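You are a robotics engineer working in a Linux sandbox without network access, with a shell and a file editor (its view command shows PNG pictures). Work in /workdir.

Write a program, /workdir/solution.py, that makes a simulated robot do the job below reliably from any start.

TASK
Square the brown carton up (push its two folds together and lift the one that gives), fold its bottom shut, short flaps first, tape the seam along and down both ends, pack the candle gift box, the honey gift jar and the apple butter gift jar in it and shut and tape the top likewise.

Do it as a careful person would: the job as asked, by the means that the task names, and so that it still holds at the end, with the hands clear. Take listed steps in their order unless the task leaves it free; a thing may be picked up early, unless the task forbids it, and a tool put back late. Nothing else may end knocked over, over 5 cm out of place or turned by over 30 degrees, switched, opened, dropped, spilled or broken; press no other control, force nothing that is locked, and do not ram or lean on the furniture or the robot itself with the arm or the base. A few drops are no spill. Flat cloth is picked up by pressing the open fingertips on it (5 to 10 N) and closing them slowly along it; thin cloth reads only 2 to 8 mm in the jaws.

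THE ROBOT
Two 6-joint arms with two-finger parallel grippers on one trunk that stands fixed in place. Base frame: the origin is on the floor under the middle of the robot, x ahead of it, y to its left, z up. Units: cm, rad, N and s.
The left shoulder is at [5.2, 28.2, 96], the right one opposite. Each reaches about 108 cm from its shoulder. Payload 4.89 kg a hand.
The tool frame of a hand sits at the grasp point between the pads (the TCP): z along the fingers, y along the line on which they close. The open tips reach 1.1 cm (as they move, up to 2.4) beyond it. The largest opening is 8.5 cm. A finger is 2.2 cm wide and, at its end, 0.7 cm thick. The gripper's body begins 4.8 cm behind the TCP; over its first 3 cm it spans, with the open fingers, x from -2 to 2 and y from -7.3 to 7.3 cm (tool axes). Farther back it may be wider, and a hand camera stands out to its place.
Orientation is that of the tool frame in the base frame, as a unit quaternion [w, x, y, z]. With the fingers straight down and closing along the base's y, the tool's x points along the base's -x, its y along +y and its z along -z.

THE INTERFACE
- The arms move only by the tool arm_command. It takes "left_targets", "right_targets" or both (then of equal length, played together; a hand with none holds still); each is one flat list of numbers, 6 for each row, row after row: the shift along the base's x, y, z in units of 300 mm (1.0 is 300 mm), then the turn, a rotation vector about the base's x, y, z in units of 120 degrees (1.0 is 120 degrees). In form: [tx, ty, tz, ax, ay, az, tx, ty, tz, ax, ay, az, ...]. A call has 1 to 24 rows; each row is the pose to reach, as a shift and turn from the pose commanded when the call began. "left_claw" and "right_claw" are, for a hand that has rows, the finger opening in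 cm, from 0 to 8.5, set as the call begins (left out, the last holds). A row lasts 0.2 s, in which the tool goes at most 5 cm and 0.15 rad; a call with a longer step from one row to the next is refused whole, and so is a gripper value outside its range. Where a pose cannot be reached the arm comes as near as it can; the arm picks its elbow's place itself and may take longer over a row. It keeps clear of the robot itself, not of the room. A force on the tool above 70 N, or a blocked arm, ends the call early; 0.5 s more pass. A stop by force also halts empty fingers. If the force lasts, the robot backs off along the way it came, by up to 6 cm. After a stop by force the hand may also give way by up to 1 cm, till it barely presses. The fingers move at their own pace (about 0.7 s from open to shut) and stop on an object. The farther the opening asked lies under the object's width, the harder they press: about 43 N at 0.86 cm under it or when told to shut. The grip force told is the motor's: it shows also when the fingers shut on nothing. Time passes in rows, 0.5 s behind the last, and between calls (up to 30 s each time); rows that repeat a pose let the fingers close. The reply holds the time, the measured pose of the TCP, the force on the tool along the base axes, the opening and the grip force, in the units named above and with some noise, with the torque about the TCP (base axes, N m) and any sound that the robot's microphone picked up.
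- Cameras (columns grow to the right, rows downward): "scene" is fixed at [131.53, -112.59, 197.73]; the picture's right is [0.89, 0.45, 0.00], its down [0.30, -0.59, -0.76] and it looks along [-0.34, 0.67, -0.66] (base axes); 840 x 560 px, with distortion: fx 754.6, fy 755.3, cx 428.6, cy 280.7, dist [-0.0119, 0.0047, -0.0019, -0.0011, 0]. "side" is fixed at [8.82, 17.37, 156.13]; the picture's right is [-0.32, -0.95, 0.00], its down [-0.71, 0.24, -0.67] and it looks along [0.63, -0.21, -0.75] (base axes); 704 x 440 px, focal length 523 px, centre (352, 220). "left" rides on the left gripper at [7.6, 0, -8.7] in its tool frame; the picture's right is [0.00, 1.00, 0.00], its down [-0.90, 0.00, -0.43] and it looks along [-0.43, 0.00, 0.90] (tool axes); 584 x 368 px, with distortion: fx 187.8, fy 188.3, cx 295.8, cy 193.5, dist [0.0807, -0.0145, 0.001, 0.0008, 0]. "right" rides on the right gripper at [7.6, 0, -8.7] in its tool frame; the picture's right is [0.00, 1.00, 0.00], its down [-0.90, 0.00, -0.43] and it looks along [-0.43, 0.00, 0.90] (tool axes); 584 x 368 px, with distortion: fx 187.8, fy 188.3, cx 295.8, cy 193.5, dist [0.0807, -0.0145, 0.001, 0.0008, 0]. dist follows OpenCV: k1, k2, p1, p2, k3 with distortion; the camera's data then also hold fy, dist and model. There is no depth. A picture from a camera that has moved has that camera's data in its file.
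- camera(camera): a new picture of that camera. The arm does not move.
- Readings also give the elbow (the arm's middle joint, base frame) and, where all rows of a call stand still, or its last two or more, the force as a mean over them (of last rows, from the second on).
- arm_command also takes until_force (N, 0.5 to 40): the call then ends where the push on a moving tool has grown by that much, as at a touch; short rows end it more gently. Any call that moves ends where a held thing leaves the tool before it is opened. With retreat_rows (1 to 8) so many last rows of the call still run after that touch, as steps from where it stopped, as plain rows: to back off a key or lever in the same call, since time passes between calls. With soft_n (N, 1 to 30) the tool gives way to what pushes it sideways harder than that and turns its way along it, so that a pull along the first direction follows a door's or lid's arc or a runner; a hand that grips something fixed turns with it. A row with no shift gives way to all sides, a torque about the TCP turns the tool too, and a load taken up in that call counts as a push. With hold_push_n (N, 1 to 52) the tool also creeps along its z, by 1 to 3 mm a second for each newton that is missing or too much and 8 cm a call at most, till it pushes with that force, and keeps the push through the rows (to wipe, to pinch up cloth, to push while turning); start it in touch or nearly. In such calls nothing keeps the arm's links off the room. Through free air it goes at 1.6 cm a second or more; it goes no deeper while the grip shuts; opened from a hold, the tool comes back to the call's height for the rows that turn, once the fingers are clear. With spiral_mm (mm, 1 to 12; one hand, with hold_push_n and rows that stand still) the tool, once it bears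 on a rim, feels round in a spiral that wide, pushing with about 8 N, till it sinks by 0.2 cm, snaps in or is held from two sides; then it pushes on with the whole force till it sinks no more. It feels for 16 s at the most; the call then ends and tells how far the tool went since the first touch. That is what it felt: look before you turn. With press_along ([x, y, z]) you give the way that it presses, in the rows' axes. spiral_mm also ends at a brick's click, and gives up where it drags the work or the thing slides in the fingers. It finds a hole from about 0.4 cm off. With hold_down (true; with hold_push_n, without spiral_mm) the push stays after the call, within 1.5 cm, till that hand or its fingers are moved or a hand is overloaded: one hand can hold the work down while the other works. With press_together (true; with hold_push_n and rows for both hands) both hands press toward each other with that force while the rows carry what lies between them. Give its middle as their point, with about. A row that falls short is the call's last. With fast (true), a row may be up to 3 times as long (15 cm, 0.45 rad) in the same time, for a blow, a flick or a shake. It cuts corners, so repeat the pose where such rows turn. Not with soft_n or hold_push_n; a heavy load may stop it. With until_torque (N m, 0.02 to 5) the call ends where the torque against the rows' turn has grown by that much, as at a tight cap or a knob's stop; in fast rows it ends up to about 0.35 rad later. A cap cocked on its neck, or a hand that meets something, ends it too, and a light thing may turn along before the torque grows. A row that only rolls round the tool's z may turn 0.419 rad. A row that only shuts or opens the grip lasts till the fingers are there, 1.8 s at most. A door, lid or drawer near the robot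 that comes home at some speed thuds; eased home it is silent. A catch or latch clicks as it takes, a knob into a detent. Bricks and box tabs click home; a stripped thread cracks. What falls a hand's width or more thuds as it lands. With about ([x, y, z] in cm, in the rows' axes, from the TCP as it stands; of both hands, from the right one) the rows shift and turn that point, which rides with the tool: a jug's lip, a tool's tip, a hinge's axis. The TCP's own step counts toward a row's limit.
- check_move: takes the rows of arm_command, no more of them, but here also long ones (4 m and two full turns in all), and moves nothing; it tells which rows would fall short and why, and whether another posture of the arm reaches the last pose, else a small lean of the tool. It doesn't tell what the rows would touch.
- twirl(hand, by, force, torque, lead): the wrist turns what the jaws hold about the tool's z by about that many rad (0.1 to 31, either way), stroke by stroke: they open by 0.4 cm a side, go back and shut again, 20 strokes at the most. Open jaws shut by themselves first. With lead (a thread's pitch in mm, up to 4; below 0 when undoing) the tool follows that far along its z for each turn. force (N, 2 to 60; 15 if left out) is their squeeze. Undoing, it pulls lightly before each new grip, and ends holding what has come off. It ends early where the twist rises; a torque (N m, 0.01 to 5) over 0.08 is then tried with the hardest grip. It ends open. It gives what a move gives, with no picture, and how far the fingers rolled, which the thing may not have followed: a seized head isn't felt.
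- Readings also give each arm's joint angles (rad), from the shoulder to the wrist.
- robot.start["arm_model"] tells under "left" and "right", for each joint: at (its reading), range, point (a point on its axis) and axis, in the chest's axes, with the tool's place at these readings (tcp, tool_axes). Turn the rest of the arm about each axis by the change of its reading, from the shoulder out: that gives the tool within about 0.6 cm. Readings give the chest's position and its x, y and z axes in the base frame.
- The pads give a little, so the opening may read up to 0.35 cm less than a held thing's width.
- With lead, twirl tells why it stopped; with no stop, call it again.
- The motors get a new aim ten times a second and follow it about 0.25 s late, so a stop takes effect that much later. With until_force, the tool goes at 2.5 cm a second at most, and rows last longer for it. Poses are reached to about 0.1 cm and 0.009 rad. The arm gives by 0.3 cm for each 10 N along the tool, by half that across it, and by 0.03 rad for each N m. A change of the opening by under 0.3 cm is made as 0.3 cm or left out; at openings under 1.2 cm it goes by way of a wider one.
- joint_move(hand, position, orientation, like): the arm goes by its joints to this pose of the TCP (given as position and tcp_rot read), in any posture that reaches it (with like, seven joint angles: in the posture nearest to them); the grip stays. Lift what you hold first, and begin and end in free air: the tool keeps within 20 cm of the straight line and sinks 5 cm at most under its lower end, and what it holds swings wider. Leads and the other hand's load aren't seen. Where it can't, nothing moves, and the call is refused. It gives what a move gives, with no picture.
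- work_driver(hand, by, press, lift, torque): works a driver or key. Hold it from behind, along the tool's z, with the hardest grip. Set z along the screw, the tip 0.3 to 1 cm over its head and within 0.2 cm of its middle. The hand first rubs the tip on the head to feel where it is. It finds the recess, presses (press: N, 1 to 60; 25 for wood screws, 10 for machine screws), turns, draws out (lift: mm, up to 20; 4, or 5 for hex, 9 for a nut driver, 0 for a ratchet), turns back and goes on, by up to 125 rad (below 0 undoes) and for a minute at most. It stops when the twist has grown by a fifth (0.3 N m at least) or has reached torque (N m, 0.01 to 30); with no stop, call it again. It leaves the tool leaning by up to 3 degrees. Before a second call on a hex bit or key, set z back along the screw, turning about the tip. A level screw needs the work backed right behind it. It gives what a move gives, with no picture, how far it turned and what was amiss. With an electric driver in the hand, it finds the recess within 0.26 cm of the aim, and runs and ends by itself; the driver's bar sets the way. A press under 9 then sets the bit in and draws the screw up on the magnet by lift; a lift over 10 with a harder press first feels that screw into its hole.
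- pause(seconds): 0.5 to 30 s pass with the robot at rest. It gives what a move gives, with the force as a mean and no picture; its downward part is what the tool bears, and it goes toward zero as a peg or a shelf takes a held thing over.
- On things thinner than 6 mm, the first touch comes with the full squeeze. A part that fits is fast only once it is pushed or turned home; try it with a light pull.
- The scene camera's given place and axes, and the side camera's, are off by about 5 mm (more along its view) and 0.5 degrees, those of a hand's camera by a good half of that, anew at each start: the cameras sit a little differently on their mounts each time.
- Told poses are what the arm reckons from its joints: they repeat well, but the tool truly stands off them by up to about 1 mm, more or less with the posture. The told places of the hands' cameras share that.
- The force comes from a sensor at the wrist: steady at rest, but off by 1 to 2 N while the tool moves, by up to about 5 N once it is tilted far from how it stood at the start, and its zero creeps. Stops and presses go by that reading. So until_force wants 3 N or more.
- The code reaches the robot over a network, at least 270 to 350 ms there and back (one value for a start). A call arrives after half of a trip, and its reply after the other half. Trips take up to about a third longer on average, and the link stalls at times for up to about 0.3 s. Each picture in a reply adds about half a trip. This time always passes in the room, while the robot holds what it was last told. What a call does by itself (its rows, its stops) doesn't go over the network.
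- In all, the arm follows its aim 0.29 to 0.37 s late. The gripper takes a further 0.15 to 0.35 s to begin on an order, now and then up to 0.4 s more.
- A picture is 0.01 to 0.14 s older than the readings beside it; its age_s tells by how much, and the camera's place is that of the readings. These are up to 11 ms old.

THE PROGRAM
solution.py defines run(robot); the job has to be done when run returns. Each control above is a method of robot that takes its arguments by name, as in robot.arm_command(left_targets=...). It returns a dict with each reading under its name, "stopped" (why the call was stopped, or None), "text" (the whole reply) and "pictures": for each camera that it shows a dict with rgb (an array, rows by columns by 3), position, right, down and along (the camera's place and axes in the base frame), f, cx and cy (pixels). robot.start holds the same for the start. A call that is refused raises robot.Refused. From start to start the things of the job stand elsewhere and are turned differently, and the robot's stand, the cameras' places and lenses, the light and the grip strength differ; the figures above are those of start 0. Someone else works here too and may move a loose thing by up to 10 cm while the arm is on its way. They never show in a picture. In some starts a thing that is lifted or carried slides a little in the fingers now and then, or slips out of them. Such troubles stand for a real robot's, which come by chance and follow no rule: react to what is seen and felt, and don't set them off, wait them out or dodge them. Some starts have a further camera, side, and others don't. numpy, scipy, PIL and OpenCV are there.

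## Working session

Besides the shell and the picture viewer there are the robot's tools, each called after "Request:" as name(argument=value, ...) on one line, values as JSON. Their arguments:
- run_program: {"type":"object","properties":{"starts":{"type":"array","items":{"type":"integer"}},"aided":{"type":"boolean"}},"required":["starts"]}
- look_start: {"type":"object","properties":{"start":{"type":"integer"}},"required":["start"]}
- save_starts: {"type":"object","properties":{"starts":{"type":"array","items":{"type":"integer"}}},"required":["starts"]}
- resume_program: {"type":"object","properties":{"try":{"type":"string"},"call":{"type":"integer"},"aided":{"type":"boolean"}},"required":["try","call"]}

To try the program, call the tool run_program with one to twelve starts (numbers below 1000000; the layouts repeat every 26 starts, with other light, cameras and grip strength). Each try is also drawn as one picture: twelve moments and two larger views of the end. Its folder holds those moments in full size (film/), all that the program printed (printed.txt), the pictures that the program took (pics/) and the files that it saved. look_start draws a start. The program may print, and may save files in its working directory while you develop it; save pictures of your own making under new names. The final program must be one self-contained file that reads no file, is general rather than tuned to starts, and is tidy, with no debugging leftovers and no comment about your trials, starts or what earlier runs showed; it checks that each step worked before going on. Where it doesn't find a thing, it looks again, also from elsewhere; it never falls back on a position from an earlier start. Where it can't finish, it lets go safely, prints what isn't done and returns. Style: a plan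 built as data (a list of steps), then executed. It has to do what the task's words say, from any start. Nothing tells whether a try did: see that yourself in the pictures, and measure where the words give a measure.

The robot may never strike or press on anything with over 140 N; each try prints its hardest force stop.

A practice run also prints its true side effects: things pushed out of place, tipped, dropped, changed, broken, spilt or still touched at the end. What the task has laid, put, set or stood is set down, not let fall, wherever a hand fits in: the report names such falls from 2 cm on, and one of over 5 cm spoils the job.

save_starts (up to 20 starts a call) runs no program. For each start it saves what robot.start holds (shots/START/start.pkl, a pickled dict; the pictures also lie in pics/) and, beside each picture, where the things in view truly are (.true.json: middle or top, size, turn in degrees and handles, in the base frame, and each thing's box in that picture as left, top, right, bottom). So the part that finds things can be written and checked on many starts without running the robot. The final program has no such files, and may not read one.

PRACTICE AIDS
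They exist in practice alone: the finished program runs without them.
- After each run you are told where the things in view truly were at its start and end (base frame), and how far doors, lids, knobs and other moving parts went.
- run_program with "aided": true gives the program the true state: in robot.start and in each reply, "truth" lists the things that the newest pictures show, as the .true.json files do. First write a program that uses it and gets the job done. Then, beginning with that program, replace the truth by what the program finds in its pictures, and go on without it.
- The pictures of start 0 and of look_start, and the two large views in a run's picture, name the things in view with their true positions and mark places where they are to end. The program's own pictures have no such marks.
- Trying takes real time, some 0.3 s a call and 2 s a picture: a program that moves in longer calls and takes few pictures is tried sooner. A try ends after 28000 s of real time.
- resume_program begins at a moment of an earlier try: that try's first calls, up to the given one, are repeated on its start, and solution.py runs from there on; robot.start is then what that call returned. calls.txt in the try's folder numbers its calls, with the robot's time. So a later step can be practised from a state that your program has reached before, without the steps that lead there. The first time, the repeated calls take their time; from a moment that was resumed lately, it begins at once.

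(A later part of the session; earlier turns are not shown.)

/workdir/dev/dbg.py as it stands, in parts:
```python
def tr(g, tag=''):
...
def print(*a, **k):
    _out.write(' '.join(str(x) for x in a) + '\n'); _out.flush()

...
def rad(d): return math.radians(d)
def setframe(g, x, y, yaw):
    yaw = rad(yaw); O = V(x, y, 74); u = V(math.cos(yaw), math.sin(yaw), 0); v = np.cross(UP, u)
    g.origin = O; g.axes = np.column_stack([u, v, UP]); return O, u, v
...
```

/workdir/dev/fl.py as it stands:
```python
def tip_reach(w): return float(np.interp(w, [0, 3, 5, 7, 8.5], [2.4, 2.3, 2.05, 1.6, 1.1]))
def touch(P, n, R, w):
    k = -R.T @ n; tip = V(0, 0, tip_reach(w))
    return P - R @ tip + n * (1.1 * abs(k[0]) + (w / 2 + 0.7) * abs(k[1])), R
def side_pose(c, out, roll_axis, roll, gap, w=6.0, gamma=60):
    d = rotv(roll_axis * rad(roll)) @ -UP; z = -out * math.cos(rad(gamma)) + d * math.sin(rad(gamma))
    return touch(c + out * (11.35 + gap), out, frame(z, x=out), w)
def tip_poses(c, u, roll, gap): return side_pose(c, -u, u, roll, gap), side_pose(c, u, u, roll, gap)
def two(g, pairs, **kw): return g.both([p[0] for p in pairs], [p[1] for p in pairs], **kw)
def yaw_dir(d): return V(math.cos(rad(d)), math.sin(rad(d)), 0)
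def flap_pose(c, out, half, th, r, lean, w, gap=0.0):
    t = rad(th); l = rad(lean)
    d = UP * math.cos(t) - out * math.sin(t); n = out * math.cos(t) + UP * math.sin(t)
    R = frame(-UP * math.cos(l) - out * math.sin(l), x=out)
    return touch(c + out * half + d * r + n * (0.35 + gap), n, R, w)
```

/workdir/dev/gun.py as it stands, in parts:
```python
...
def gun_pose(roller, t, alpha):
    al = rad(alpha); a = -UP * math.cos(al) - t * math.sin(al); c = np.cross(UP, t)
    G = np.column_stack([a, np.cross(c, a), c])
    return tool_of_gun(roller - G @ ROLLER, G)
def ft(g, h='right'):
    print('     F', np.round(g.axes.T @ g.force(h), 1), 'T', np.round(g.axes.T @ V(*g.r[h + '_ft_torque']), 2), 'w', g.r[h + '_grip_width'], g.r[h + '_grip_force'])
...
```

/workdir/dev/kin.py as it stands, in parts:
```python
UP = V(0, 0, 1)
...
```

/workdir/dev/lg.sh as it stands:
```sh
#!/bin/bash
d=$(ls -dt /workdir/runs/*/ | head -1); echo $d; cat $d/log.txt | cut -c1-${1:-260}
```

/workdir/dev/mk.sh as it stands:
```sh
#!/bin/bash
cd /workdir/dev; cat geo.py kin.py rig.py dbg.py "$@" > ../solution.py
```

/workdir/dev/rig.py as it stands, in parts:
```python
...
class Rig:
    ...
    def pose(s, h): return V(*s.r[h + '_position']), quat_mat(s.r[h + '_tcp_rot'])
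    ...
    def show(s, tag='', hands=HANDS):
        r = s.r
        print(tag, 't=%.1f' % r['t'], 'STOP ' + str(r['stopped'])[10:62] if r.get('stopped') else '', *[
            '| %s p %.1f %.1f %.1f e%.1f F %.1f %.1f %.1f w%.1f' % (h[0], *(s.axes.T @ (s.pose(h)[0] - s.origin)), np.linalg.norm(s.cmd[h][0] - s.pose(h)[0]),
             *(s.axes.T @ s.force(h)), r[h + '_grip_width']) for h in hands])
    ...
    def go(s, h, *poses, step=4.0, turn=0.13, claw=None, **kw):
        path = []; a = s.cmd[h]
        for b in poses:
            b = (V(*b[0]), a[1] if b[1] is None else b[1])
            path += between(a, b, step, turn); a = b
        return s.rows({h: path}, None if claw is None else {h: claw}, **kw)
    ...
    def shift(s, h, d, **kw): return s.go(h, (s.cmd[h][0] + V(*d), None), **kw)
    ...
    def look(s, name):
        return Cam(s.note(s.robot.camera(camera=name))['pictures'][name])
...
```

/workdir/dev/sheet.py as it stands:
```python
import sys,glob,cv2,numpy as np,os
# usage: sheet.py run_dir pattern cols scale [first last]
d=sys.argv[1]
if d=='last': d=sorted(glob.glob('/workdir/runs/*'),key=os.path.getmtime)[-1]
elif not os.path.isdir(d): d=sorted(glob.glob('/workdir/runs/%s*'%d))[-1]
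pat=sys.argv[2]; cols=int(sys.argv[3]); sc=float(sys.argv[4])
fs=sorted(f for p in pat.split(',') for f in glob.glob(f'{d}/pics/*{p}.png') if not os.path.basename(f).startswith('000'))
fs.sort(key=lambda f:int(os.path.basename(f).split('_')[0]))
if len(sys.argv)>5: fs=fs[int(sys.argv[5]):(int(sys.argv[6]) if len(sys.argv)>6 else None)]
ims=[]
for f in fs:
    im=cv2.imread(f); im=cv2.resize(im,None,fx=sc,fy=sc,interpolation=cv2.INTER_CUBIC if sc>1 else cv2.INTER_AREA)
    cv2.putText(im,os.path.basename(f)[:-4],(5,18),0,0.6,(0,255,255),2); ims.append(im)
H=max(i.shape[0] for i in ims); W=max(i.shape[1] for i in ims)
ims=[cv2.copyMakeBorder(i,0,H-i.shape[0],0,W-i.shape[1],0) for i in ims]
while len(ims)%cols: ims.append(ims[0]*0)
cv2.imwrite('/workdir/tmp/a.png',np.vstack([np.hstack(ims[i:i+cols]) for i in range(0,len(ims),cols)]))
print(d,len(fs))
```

```bash
cd /workdir/dev; ./lg.sh 130 | grep -v "name'"; python3 sheet.py last scene,left 3 0.75
```

```text
/workdir/runs/023_start18/
 t=247.0  | l p 0.0 10.1 27.1 e0.1 F -0.1 0.2 -1.0 w5.9 | r p -0.0 -10.1 27.1 e0.0 F 0.8 -0.1 -0.3 w5.9
   T  wall 89.9 bot 87 87 53 53 top -0 -0 1 1 c [64.5, -7.3, 87.1] -44.0 90 
   T  wall 89.9 bot 87 87 53 53 top -0 -0 1 1 c [64.5, -7.3, 87.1] -44.0 90 
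   ik right [-0.22  1.32  0.69  2.53  0.95  2.34] 4.8
 t=263.2  | l p -0.0 10.0 33.1 e0.1 F -0.2 0.8 -1.0 w5.9 | r p 48.6 -0.2 3.3 e0.0 F 1.0 -0.2 0.0 w5.5
 t=265.2  | l p -0.0 10.0 33.1 e0.1 F -0.1 0.6 -1.1 w5.9 | r p 48.5 -0.2 3.3 e0.0 F 1.8 -1.2 -0.2 w2.2
     F [ 1.8 -1.2 -0.2] T [0.13 0.29 0.24] w 2.2 34.9
 t=268.1  | l p -0.0 10.1 33.1 e0.1 F -0.2 0.4 -0.8 w5.9 | r p 48.6 -0.2 13.3 e0.0 F 1.8 -0.2 -4.8 w2.2
     F [ 1.8 -0.2 -4.8] T [-0.18  0.19  0.23] w 2.2 34.9
 t=278.1  | l p -0.0 10.1 33.1 e0.1 F 0.1 0.5 -1.4 w5.9 | r p 23.2 -0.3 40.3 e0.1 F 2.2 -0.7 -4.5 w2.2
     F [ 2.2 -0.7 -4.5] T [0.16 0.39 0.29] w 2.2 34.7
30 8.5 t=285.9  | l p -3.4 0.0 24.9 e0.1 F 1.2 -0.5 -0.3 w8.5 | r p 23.2 -0.4 40.3 e0.1 F 1.7 -0.5 -4.2 w2.2
   T  wall 89.9 bot 87 87 53 53 top -0 -0? 1 1 c [64.5, -7.3, 87.1] -44.0 90 
40 8.3 t=287.4  | l p -3.5 0.1 24.4 e0.1 F 1.3 -0.2 -0.2 w8.5 | r p 23.2 -0.4 40.3 e0.1 F 1.9 -0.4 -4.2 w2.2
   T  wall 89.9 bot 87 87 53 53 top -0 -0? 1 1 c [64.5, -7.3, 87.1] -44.0 90 
47 7.3 t=289.2  | l p -3.6 0.0 24.3 e0.1 F 1.1 -0.5 0.0 w7.3 | r p 23.2 -0.4 40.3 e0.1 F 1.7 -0.2 -4.2 w2.2
   T  wall 89.9 bot 87 87 53 53 top -0 -0? 1 1 c [64.5, -7.3, 87.1] -44.0 90 
55 6.2 t=291.0  | l p -3.7 -0.0 24.1 e0.1 F 2.3 0.1 2.5 w6.2 | r p 23.2 -0.4 40.3 e0.0 F 1.8 -0.2 -4.0 w2.2
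   T  wall 89.9 bot 87 87 55 55 top -0 -0? 1 1 c [64.5, -7.3, 87.1] -44.0 90 
65 5.1 t=292.4  | l p -3.8 0.0 23.6 e0.2 F 0.5 -0.1 4.7 w5.1 | r p 23.2 -0.4 40.3 e0.0 F 1.7 -0.2 -4.2 w2.2
   T  wall 89.9 bot 88 88 64 64 top -0 -0? 1 1 c [64.5, -7.3, 87.1] -44.0 90 
80 4.1 t=294.2  | l p -3.8 0.0 22.5 e0.3 F 0.9 -0.5 6.2 w4.1 | r p 23.2 -0.4 40.3 e0.0 F 1.7 -0.5 -4.2 w2.2
   T  wall 89.9 bot 89 89 78 78 top -0 -0? 1 1 c [64.5, -7.3, 87.1] -44.0 90 
90 3.8 t=295.8  | l p -3.9 0.0 21.6 e0.4 F 1.3 -0.7 7.0 w3.7 | r p 23.2 -0.4 40.3 e0.0 F 1.6 -0.2 -4.2 w2.2
   T  wall 89.9 bot 90 90 87 87 top -0 -0? 1 1 c [64.5, -7.3, 87.1] -44.0 90 
 t=297.2  | l p -3.9 0.0 21.3 e0.6 F 0.2 -0.9 12.3 w3.8 | r p 23.2 -0.4 40.3 e0.0 F 1.9 -0.4 -4.3 w2.2
   T  wall 89.9 bot 90 90 90 90 top -0 -0? 1 1 c [64.5, -7.3, 87.1] -44.0 90 
/workdir/runs/023_start18 3
```

View /workdir/tmp/a.png

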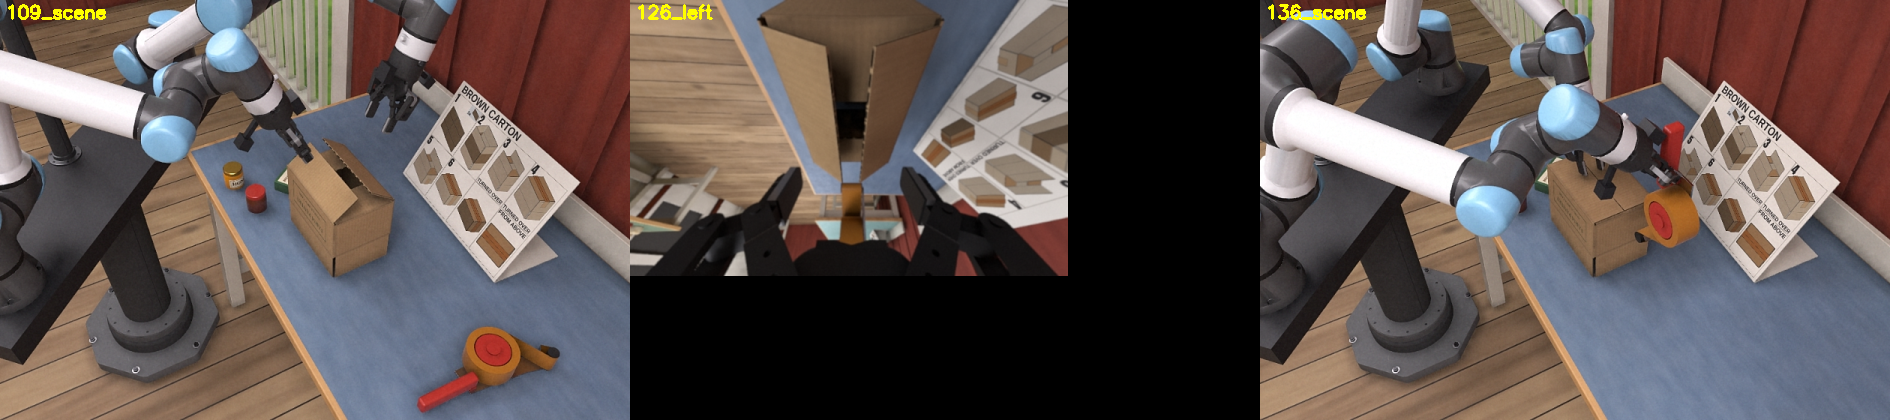

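```bash
cd /workdir/dev; cat > e9.py <<'E'
def run(robot):
    g = Rig(robot); O, u, v = setframe(g, 69.9, -1.8, -44)
    top = 18.85
    g.go('right', gun_pose(O + u * 15 + UP * (top - 5.5), -u, 0)); g.show(); ft(g)
    g.shift('right', -u * 4, step=0.25, until_force=3); g.show(); ft(g)
    g.shift('right', -u * 0.6); g.show(); ft(g); g.look('scene')
    for k in range(3):
        g.shift('right', UP * 1.5, step=0.5); g.show(); ft(g)
    g.look('scene'); g.look('right'); g.look('side'); tr(g)
    print([t for t in g.truth.values() if 'tape' in t['name']])
E
./mk.sh gun.py fl.py e9.py; tail -2 ../runs/023_start18/calls.txt
```

```text
98 297.2 s arm_command
99 297.7 s camera
```

Request:
resume_program(try="023_start18", call=98, aided=true)

```text
start 18: the program ran to its end; ended at 312 s after 10 calls; force stops 0; side effects: gift carton back bottom is still touched; gift carton front bottom is still touched; picture: runs/024_start18/film.png
truly, at the start (base frame, cm): brown carton middle [72.0, -9.8, 74.2], turned -39.0 degrees; candle gift box middle [52.3, 15.0, 75.6], turned 80.0 degrees; brown carton inside top [68.8, -13.6, 81.8], turned -39.0 degrees; honey gift jar middle [37.5, 8.6, 77.0], turned 74.0 degrees; apple butter gift jar middle [46.7, 2.0, 77.0], turned -151.0 degrees; brown carton left bottom flap middle [63.6, -14.5, 74.8], turned to 0.0 degrees (shut 90.0, open 0.0); brown carton front bottom flap middle [66.0, -17.0, 74.2], turned to 0.0 degrees (shut 90.0, open 0.0); brown carton left top flap middle [75.0, -0.6, 74.8], turned to 0.0 degrees (shut 90.0, open 0.0); brown carton back bottom flap middle [77.6, -26.5, 75.1], turned to 0.0 degrees (shut 90.0, open 0.0); brown carton front top flap middle [77.9, -2.5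, 74.2], turned to 0.0 degrees (shut 90.0, open 0.0); brown carton left wall middle [69.3, -7.5, 74.8], turned to 2.0 degrees (shut 90.0, open 0.0); brown carton right bottom flap middle [80.6, -28.5, 74.4], turned to -0.0 degrees (shut 90.0, open 0.0); leaflet middle [102.3, 16.4, 87.3], turned -49.0 degrees
truly, at the end (base frame, cm): brown carton middle [64.1, -6.9, 87.1], turned -44.0 degrees; candle gift box middle [52.3, 15.0, 75.6], turned 80.0 degrees; brown carton inside top [69.4, -1.4, 92.1], turned -44.0 degrees; honey gift jar middle [37.5, 8.6, 77.0], turned 74.0 degrees; apple butter gift jar middle [46.7, 2.0, 77.0], turned -151.0 degrees; brown carton back bottom flap middle [72.1, 1.4, 92.7], turned to 90.3 degrees (shut 90.0, open 0.0); brown carton front bottom flap middle [66.7, -4.1, 92.7], turned to 90.3 degrees (shut 90.0, open 0.0); brown carton right bottom flap middle [74.7, -6.5, 92.3], turned to 90.0 degrees (shut 90.0, open 0.0); brown carton back wall middle [74.8, 4.2, 87.1], turned to 90.1 degrees (shut 90.0, open 0.0); brown carton right wall middle [77.4, -9.1, 87.1], turned to 89.9 degrees (shut 90.0, open 0.0); brown carton front top flap middle [64.1, -6.8, 77.8], turned to 1.2 degrees (shut 90.0, open 0.0); brown carton back top flap middle [74.7, 4.1, 77.8], turned to 0.9 degrees (shut 90.0, open 0.0); brown carton right top flap middle [77.4, -9.2, 78.2], turned to -0.0 degrees (shut 90.0, open 0.0); leaflet middle [102.3, 16.4, 87.3], turned -49.0 degrees; red tape gun middle [100.9, -30.5, 76.9], turned 105.0 degrees
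truly, parts that move: brown carton left bottom flap turns from 90 (shut) to 0 (open) degrees: 0 at the start, 0 to 0 on the way, 0 at the end; brown carton front bottom flap turns from 90 (shut) to 0 (open) degrees: 0 at the start, 0 to 90.3 on the way, 90.3 at the end; brown carton left top flap turns from 90 (shut) to 0 (open) degrees: 0 at the start, 0 to 0 on the way, 0 at the end; brown carton back bottom flap turns from 90 (shut) to 0 (open) degrees: 0 at the start, 0 to 90.3 on the way, 90.3 at the end; brown carton front top flap turns from 90 (shut) to 0 (open) degrees: 0 at the start, 0 to 1.3 on the way, 1.2 at the end; brown carton left wall turns from 90 (shut) to 0 (open) degrees: 2 at the start, 2 to 2 on the way, 2 at the end; brown carton right bottom flap turns from 90 (shut) to 0 (open) degrees: -0 at the start, -0 to 90 on the way, 90 at the end; brown carton back wall turns from 90 (shut) to 0 (open) degrees: 90 at the start, 90 to 90.1 on the way, 90.1 at the end
```

```bash
cd /workdir/dev; ./lg.sh 230 ; python3 sheet.py last scene,right,side 2 1
```

```text
/workdir/runs/024_start18/
 t=299.6  | l p -4.0 0.0 21.3 e0.0 F 0.5 -1.1 13.8 w3.8 | r p 18.1 -0.4 33.3 e0.1 F 2.2 -0.5 -0.1 w0.0
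     F [ 2.2 -0.5 -0.1] T [0.16 0.32 0.31] w 0.0 27.9
 t=303.8  | l p -3.9 -0.0 21.3 e0.0 F 0.1 -0.9 13.8 w3.8 | r p 14.1 -0.4 33.3 e0.1 F 1.8 -0.2 0.1 w0.0
     F [ 1.8 -0.2  0.1] T [0.08 0.27 0.25] w 0.0 28.1
 t=304.9  | l p -4.0 0.0 21.3 e0.0 F 0.4 -1.0 13.8 w3.8 | r p 13.5 -0.5 33.3 e0.1 F 2.3 -0.6 0.1 w0.0
     F [ 2.3 -0.6  0.1] T [0.14 0.33 0.29] w 0.0 28.6
 t=307.0  | l p -4.0 0.0 21.3 e0.0 F 0.3 -0.7 13.6 w3.8 | r p 13.5 -0.4 34.8 e0.1 F 1.5 -0.1 -0.9 w0.0
     F [ 1.5 -0.1 -0.9] T [0.17 0.24 0.19] w 0.0 28.3
 t=308.6  | l p -4.0 0.0 21.3 e0.0 F 0.1 -1.0 13.6 w3.8 | r p 13.5 -0.4 36.3 e0.1 F 1.4 -0.0 -0.7 w0.0
     F [ 1.4 -0.  -0.7] T [0.15 0.24 0.19] w 0.0 28.0
 t=310.2  | l p -3.9 -0.0 21.3 e0.0 F 0.1 -1.1 13.6 w3.8 | r p 13.6 -0.4 37.8 e0.0 F 1.7 -0.5 -0.5 w0.0
     F [ 1.7 -0.5 -0.5] T [0.16 0.28 0.21] w 0.0 28.3
   T  wall 89.9 bot - 90 90 90 top - -0 1 1 c [64.1, -6.9, 87.1] -44.0 90 
[{'name': 'red tape gun', 'centre': [100.9, -30.5, 76.9], 'size': [30.7, 12.5, 5.8], 'yaw': 105.0, 'tilt': 0, 'foot_top_z': [74.0, 79.8], 'handles': [[105.0, -39.1, 76.9]]}]
/workdir/runs/024_start18 4
```

View /workdir/tmp/a.png

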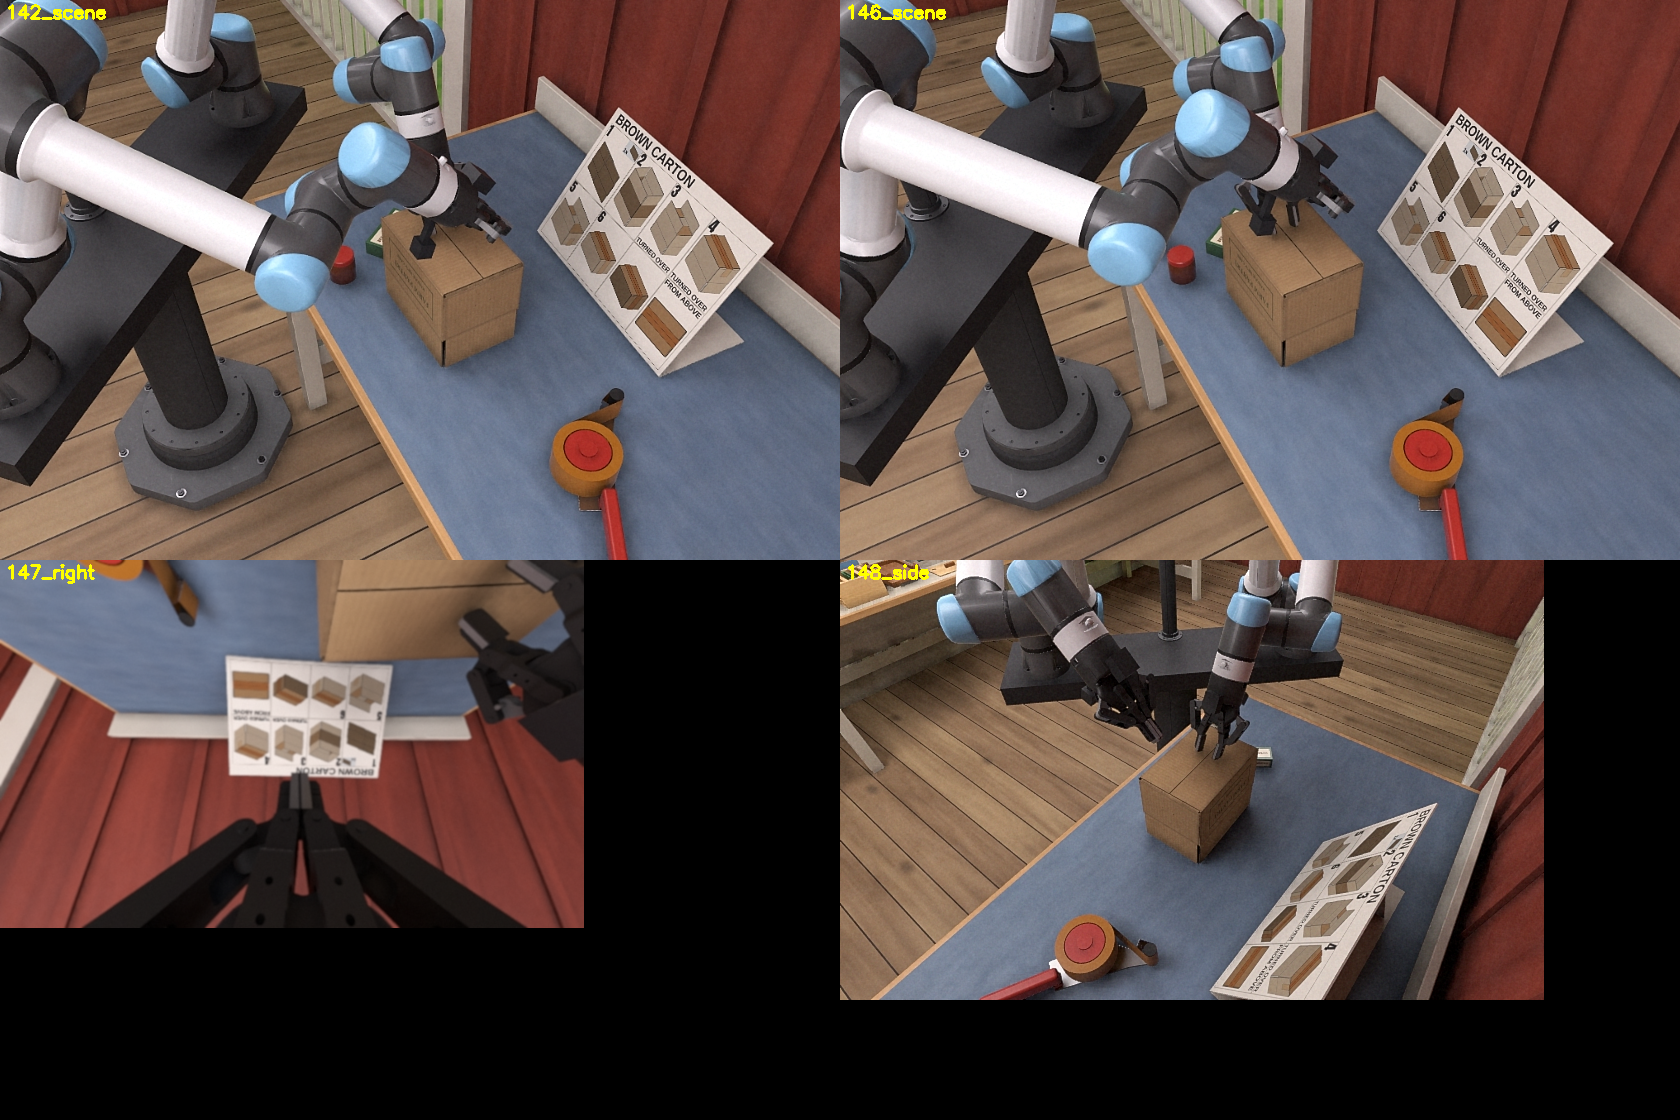

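```bash
cd /workdir/runs/024_start18; ls film; cat printed.txt | head; sed -n 73,101p calls.txt | tr '\n' ';'; echo; sed -n 73,101p ../023_start18/calls.txt | tr '\n' ';'; ls pics | tr '\n' ' '
```

```text
00_241s.png
01_254s.png
02_254s.png
03_268s.png
04_282s.png
05_282s.png
06_298s.png
07_298s.png
08_305s.png
09_311s.png
10_311s.png
11_312s.png
73 247.0 s arm_command;74 248.3 s arm_command;75 248.7 s camera;76 251.4 s arm_command;77 254.2 s arm_command;78 254.6 s camera;79 259.7 s arm_command;80 260.0 s camera;81 263.2 s arm_command;82 265.2 s arm_command;83 265.5 s camera;84 268.1 s arm_command;85 268.5 s camera;86 271.0 s arm_command;87 277.0 s arm_command;88 278.1 s arm_command;89 281.9 s arm_command;90 282.2 s camera;91 286.0 s arm_command;92 287.5 s arm_command;93 289.3 s arm_command;94 291.1 s arm_command;95 293.1 s arm_command;96 294.8 s arm_command;97 296.5 s arm_command;98 297.9 s arm_command;99 299.6 s arm_command;100 303.8 s arm_command;101 304.9 s arm_command;
73 247.0 s arm_command;74 248.3 s arm_command;75 248.7 s camera;76 251.4 s arm_command;77 254.2 s arm_command;78 254.6 s camera;79 259.7 s arm_command;80 260.0 s camera;81 263.2 s arm_command;82 265.2 s arm_command;83 265.5 s camera;84 268.1 s arm_command;85 268.5 s camera;86 271.0 s arm_command;87 276.9 s arm_command;88 278.1 s arm_command;89 281.8 s arm_command;90 282.2 s camera;91 285.9 s arm_command;92 287.4 s arm_command;93 289.2 s arm_command;94 291.0 s arm_command;95 292.4 s arm_command;96 294.2 s arm_command;97 295.8 s arm_command;98 297.2 s arm_command;99 297.7 s camera;142_scene.json 142_scene.png 146_scene.json 146_scene.png 147_right.json 147_right.png 148_side.json 148_side.png 
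```

View /workdir/runs/024_start18/film.png

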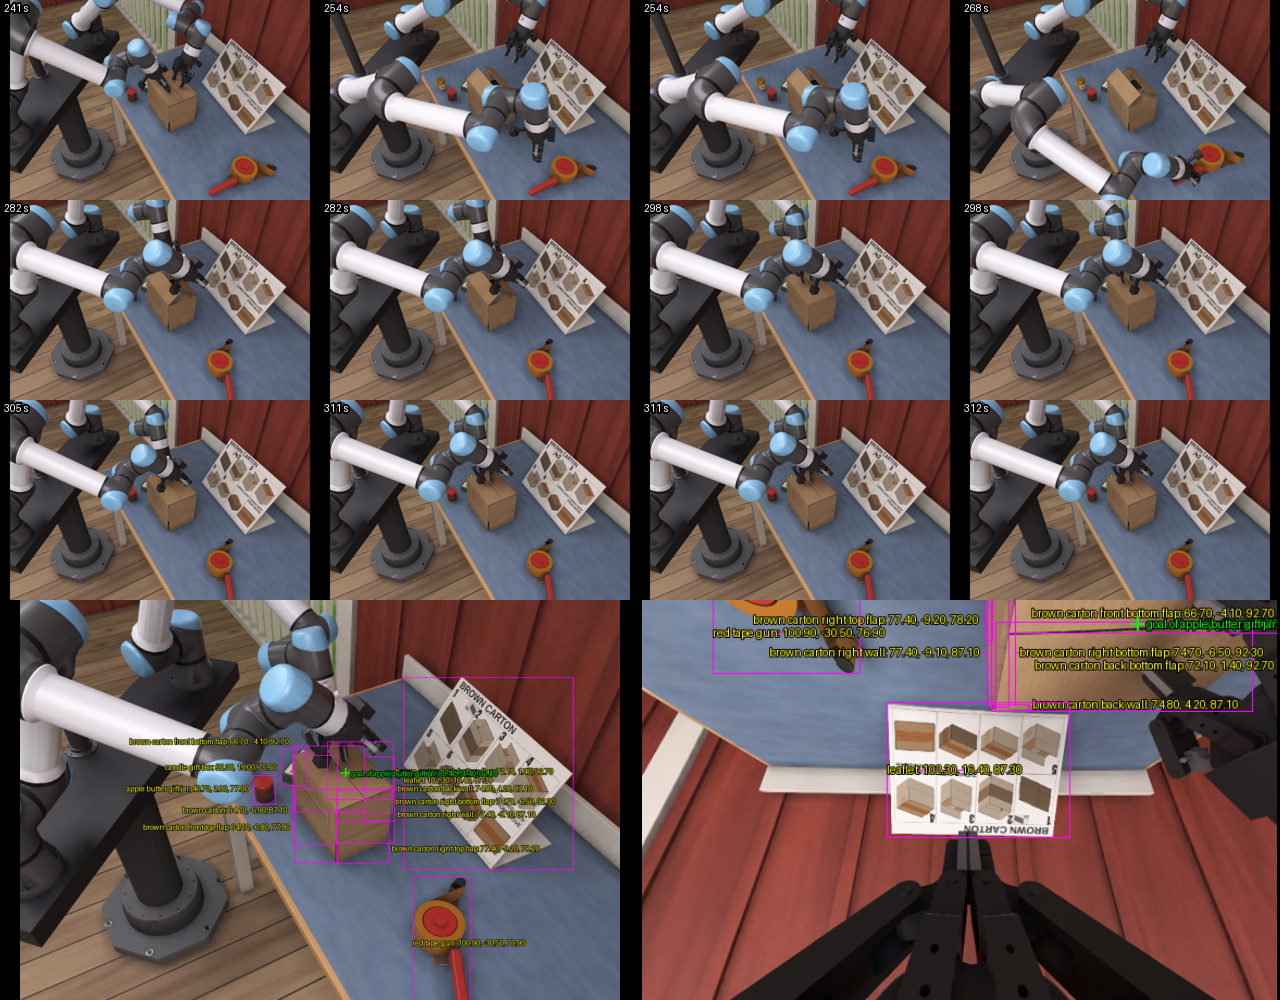

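```bash
cd /workdir/dev; sed 's/^def run(robot):/def part1(robot):/' e8.py > t.py; echo "    return g" >> t.py; sed 's/g = Rig(robot); O/g = part1(robot); print("-----"); O/' e9.py >> t.py; ./mk.sh gun.py fl.py t.py
```

```text
(no output)
```

Request:
resume_program(try="022_start18", call=72, aided=true)

```text
start 18: the program ran to its end; ended at 313 s after 37 calls; force stops 0; side effects: gift carton back bottom is still touched; gift carton front bottom is still touched; gift gun is still touched; picture: runs/025_start18/film.png
truly, at the start (base frame, cm): brown carton middle [72.0, -9.8, 74.2], turned -39.0 degrees; candle gift box middle [52.3, 15.0, 75.6], turned 80.0 degrees; brown carton inside top [68.8, -13.6, 81.8], turned -39.0 degrees; honey gift jar middle [37.5, 8.6, 77.0], turned 74.0 degrees; apple butter gift jar middle [46.7, 2.0, 77.0], turned -151.0 degrees; brown carton left bottom flap middle [63.6, -14.5, 74.8], turned to 0.0 degrees (shut 90.0, open 0.0); brown carton front bottom flap middle [66.0, -17.0, 74.2], turned to 0.0 degrees (shut 90.0, open 0.0); brown carton left top flap middle [75.0, -0.6, 74.8], turned to 0.0 degrees (shut 90.0, open 0.0); brown carton back bottom flap middle [77.6, -26.5, 75.1], turned to 0.0 degrees (shut 90.0, open 0.0); brown carton front top flap middle [77.9, -2.5, 74.2], turned to 0.0 degrees (shut 90.0, open 0.0); brown carton left wall middle [69.3, -7.5, 74.8], turned to 2.0 degrees (shut 90.0, open 0.0); brown carton right bottom flap middle [80.6, -28.5, 74.4], turned to -0.0 degrees (shut 90.0, open 0.0); leaflet middle [102.3, 16.4, 87.3], turned -49.0 degrees
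truly, at the end (base frame, cm): brown carton middle [64.5, -7.3, 87.1], turned -44.0 degrees; candle gift box middle [52.3, 15.0, 75.6], turned 80.0 degrees; brown carton inside top [69.9, -1.8, 92.1], turned -44.0 degrees; honey gift jar middle [37.5, 8.6, 77.0], turned 74.0 degrees; apple butter gift jar middle [46.7, 2.0, 77.0], turned -151.0 degrees; brown carton left bottom flap middle [64.6, 3.3, 92.3], turned to 89.6 degrees (shut 90.0, open 0.0); brown carton back bottom flap middle [72.6, 1.0, 92.8], turned to 88.1 degrees (shut 90.0, open 0.0); brown carton front bottom flap middle [67.2, -4.6, 92.8], turned to 88.3 degrees (shut 90.0, open 0.0); red tape gun middle [82.3, -13.6, 105.8], turned -6.0 degrees; brown carton left wall middle [61.9, 6.0, 87.1], turned to 89.9 degrees (shut 90.0, open 0.0); brown carton right bottom flap middle [75.2, -6.9, 92.4], turned to 89.6 degrees (shut 90.0, open 0.0); brown carton back wall middle [75.2, 3.7, 87.1], turned to 90.1 degrees (shut 90.0, open 0.0); brown carton right wall middle [77.9, -9.6, 87.1], turned to 89.9 degrees (shut 90.0, open 0.0); brown carton back top flap middle [75.2, 3.7, 77.8], turned to 0.9 degrees (shut 90.0, open 0.0); brown carton front top flap middle [64.6, -7.3, 77.8], turned to 1.2 degrees (shut 90.0, open 0.0); brown carton right top flap middle [77.9, -9.6, 78.2], turned to -0.0 degrees (shut 90.0, open 0.0)
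truly, parts that move: brown carton left bottom flap turns from 90 (shut) to 0 (open) degrees: 0 at the start, 0 to 90 on the way, 89.6 at the end; brown carton front bottom flap turns from 90 (shut) to 0 (open) degrees: 0 at the start, 0 to 90.3 on the way, 88.3 at the end; brown carton left top flap turns from 90 (shut) to 0 (open) degrees: 0 at the start, 0 to 0 on the way, 0 at the end; brown carton back bottom flap turns from 90 (shut) to 0 (open) degrees: 0 at the start, 0 to 90.3 on the way, 88.1 at the end; brown carton front top flap turns from 90 (shut) to 0 (open) degrees: 0 at the start, 0 to 1.3 on the way, 1.2 at the end; brown carton left wall turns from 90 (shut) to 0 (open) degrees: 2 at the start, 2 to 89.9 on the way, 89.9 at the end; brown carton right bottom flap turns from 90 (shut) to 0 (open) degrees: -0 at the start, -0 to 90 on the way, 89.6 at the end; brown carton back wall turns from 90 (shut) to 0 (open) degrees: 90 at the start, 90 to 90.1 on the way, 90.1 at the end
```

```bash
cd /workdir/dev; ./lg.sh 230 | grep -A30 -e '-----' -e '!!'; python3 sheet.py last scene,right,side 2 1 -4
```

```text
-----
 t=301.9  | l p -3.9 0.0 21.3 e0.6 F 0.2 -1.1 13.8 w3.8 | r p 18.2 -0.4 33.2 e0.0 F 1.8 -0.4 -4.2 w2.2
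     F [ 1.8 -0.4 -4.2] T [0.11 0.35 0.27] w 2.2 34.7
 t=305.1 STOP  row 12 (right hand): the force on the tool changed  | l p -3.9 0.0 21.5 e0.9 F 1.3 -0.8 5.2 w3.7 | r p 15.8 -0.5 33.3 e0.0 F 2.0 -0.2 -4.1 w2.2
     F [ 2.  -0.2 -4.1] T [0.02 0.19 0.18] w 2.2 35.3
 t=306.4  | l p -3.9 0.0 21.5 e0.9 F 0.3 -0.0 5.2 w3.7 | r p 15.3 -0.4 33.3 e0.1 F 6.1 -0.6 -3.8 w2.2
     F [ 6.1 -0.6 -3.8] T [ 0.05 -0.38  0.25] w 2.2 34.2
 t=308.4  | l p -3.9 0.0 21.5 e0.9 F 0.1 -0.1 5.2 w3.7 | r p 15.3 -0.4 34.8 e0.1 F 5.2 -0.4 -5.3 w2.2
     F [ 5.2 -0.4 -5.3] T [ 0.12 -0.41  0.21] w 2.2 34.8
   !! ['heard: rip']
 t=309.9  | l p -3.9 0.0 21.5 e0.9 F 0.0 0.0 5.2 w3.7 | r p 15.2 -0.4 36.2 e0.1 F 6.1 -1.0 -5.4 w2.2
     F [ 6.1 -1.  -5.4] T [ 0.15 -0.5   0.26] w 2.2 34.6
   !! ['heard: rip']
 t=311.6  | l p -3.9 0.0 21.5 e0.9 F -0.2 -0.1 5.3 w3.7 | r p 15.3 -0.4 37.8 e0.1 F 5.3 0.1 -5.0 w2.2
     F [ 5.3  0.1 -5. ] T [ 0.07 -0.5   0.12] w 2.2 34.7
   T  wall 89.9 bot 90 90 88 88 top - -0 1 1 c [64.5, -7.3, 87.1] -44.0 90 
[{'name': 'red tape gun', 'centre': [82.3, -13.6, 105.7], 'size': [30.7, 12.5, 5.8], 'yaw': -6.0, 'tilt': 91, 'foot_top_z': [90.1, 121.4], 'handles': [[80.7, -12.4, 115.0]]}]
/workdir/runs/025_start18 4
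```

View /workdir/tmp/a.png

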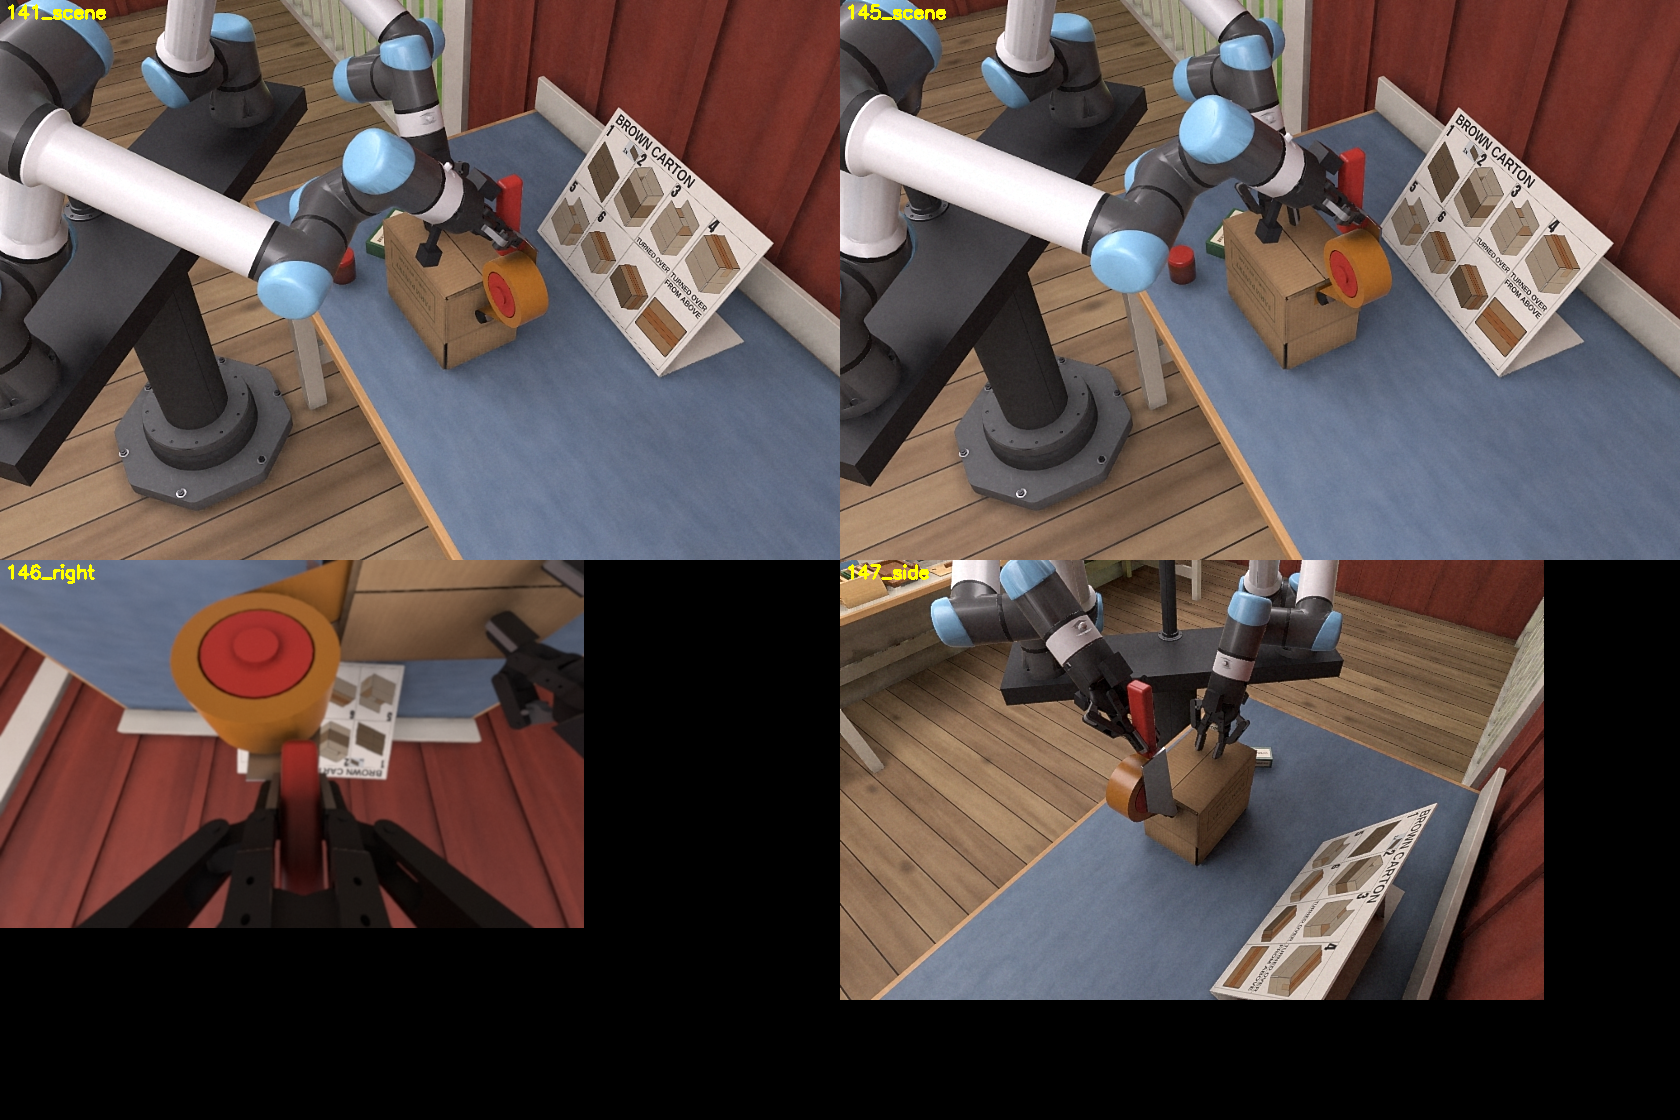

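```bash
cd /workdir/dev
cat > e10.py <<'E'
def run(robot):
    g = Rig(robot); O, u, v = setframe(g, 69.9, -1.8, -44)
    top = 18.85; r = 1.25
    g.cmd['right'] = (g.pose('right')[0], gun_pose(O, -u, 0)[1])
    g.shift('left', (0, 0, -0.6)); g.show()
    def at(x, z, al=0): return gun_pose(O + u * x + UP * z, -u, al)
    def corner(x0, a, pen): return x0 + (r - pen) * math.cos(rad(a)), top + (r - pen) * math.sin(rad(a))
    g.go('right', at(12.0, top), step=0.4); g.show(); ft(g)
    for a in (30, 60, 90):
        g.go('right', at(*corner(11.3, a, 0.5)), step=0.25); g.show(a); ft(g)
    for x in (9, 6, 3):
        g.go('right', at(x, top + r - 0.5), step=0.6); g.show(x); ft(g); tr(g)
    g.look('scene')
    g.shift('left', (0, 0, 3), step=0.5); g.show(); tr(g)
    g.shift('left', -u * 25 + v * 10 + UP * 5); g.show(); tr(g)
    for x, al in ((0, 5), (-4, 20), (-8, 35), (-11, 45)):
        g.go('right', at(x, top + r - 0.5, al), step=1.2); g.show(x); ft(g); tr(g)
    g.look('scene'); g.look('side'); g.look('right')
E
./mk.sh gun.py fl.py e10.py; tail -5 ../runs/025_start18/calls.txt
```

```text
105 309.9 s arm_command
106 311.6 s arm_command
107 312.0 s camera
108 312.5 s camera
109 313.0 s camera
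```

Request:
resume_program(try="025_start18", call=106, aided=true)

```text
start 18: the program ran to its end; ended at 341 s after 18 calls; force stops 0; side effects: gift gun is still touched; picture: runs/026_start18/film.png
truly, at the start (base frame, cm): brown carton middle [72.0, -9.8, 74.2], turned -39.0 degrees; candle gift box middle [52.3, 15.0, 75.6], turned 80.0 degrees; brown carton inside top [68.8, -13.6, 81.8], turned -39.0 degrees; honey gift jar middle [37.5, 8.6, 77.0], turned 74.0 degrees; apple butter gift jar middle [46.7, 2.0, 77.0], turned -151.0 degrees; brown carton left bottom flap middle [63.6, -14.5, 74.8], turned to 0.0 degrees (shut 90.0, open 0.0); brown carton front bottom flap middle [66.0, -17.0, 74.2], turned to 0.0 degrees (shut 90.0, open 0.0); brown carton left top flap middle [75.0, -0.6, 74.8], turned to 0.0 degrees (shut 90.0, open 0.0); brown carton back bottom flap middle [77.6, -26.5, 75.1], turned to 0.0 degrees (shut 90.0, open 0.0); brown carton front top flap middle [77.9, -2.5, 74.2], turned to 0.0 degrees (shut 90.0, open 0.0); brown carton left wall middle [69.3, -7.5, 74.8], turned to 2.0 degrees (shut 90.0, open 0.0); brown carton right bottom flap middle [80.6, -28.5, 74.4], turned to -0.0 degrees (shut 90.0, open 0.0); leaflet middle [102.3, 16.4, 87.3], turned -49.0 degrees
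truly, at the end (base frame, cm): brown carton middle [64.8, -7.6, 87.1], turned -44.0 degrees; candle gift box middle [52.3, 15.0, 75.6], turned 80.0 degrees; brown carton inside top [70.2, -2.1, 92.1], turned -44.0 degrees; honey gift jar middle [37.5, 8.6, 77.0], turned 74.0 degrees; apple butter gift jar middle [46.7, 2.0, 77.0], turned -151.0 degrees; red tape gun middle [57.1, 10.5, 107.2], turned -45.0 degrees; brown carton left wall middle [62.2, 5.7, 87.1], turned to 89.9 degrees (shut 90.0, open 0.0); brown carton front bottom flap middle [67.5, -4.9, 92.7], turned to 90.3 degrees (shut 90.0, open 0.0); brown carton back bottom flap middle [72.9, 0.6, 92.7], turned to 90.3 degrees (shut 90.0, open 0.0); brown carton left top flap middle [62.2, 5.7, 78.2], turned to -0.0 degrees (shut 90.0, open 0.0); brown carton back wall middle [75.6, 3.4, 87.1], turned to 90.1 degrees (shut 90.0, open 0.0); brown carton right bottom flap middle [75.5, -7.3, 92.3], turned to 90.0 degrees (shut 90.0, open 0.0); brown carton back top flap middle [75.5, 3.3, 77.8], turned to 0.9 degrees (shut 90.0, open 0.0); brown carton front top flap middle [64.9, -7.6, 77.8], turned to 1.2 degrees (shut 90.0, open 0.0); brown carton right wall middle [78.2, -9.9, 87.1], turned to 89.9 degrees (shut 90.0, open 0.0)
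truly, parts that move: brown carton left bottom flap turns from 90 (shut) to 0 (open) degrees: 0 at the start, 0 to 0 on the way, 0 at the end; brown carton front bottom flap turns from 90 (shut) to 0 (open) degrees: 0 at the start, 0 to 90.3 on the way, 90.3 at the end; brown carton left top flap turns from 90 (shut) to 0 (open) degrees: 0 at the start, 0 to 0 on the way, -0 at the end; brown carton back bottom flap turns from 90 (shut) to 0 (open) degrees: 0 at the start, 0 to 90.3 on the way, 90.3 at the end; brown carton front top flap turns from 90 (shut) to 0 (open) degrees: 0 at the start, 0 to 1.3 on the way, 1.2 at the end; brown carton left wall turns from 90 (shut) to 0 (open) degrees: 2 at the start, 2 to 89.9 on the way, 89.9 at the end; brown carton right bottom flap turns from 90 (shut) to 0 (open) degrees: -0 at the start, -0 to 90 on the way, 90 at the end; brown carton back wall turns from 90 (shut) to 0 (open) degrees: 90 at the start, 90 to 90.1 on the way, 90.1 at the end
```

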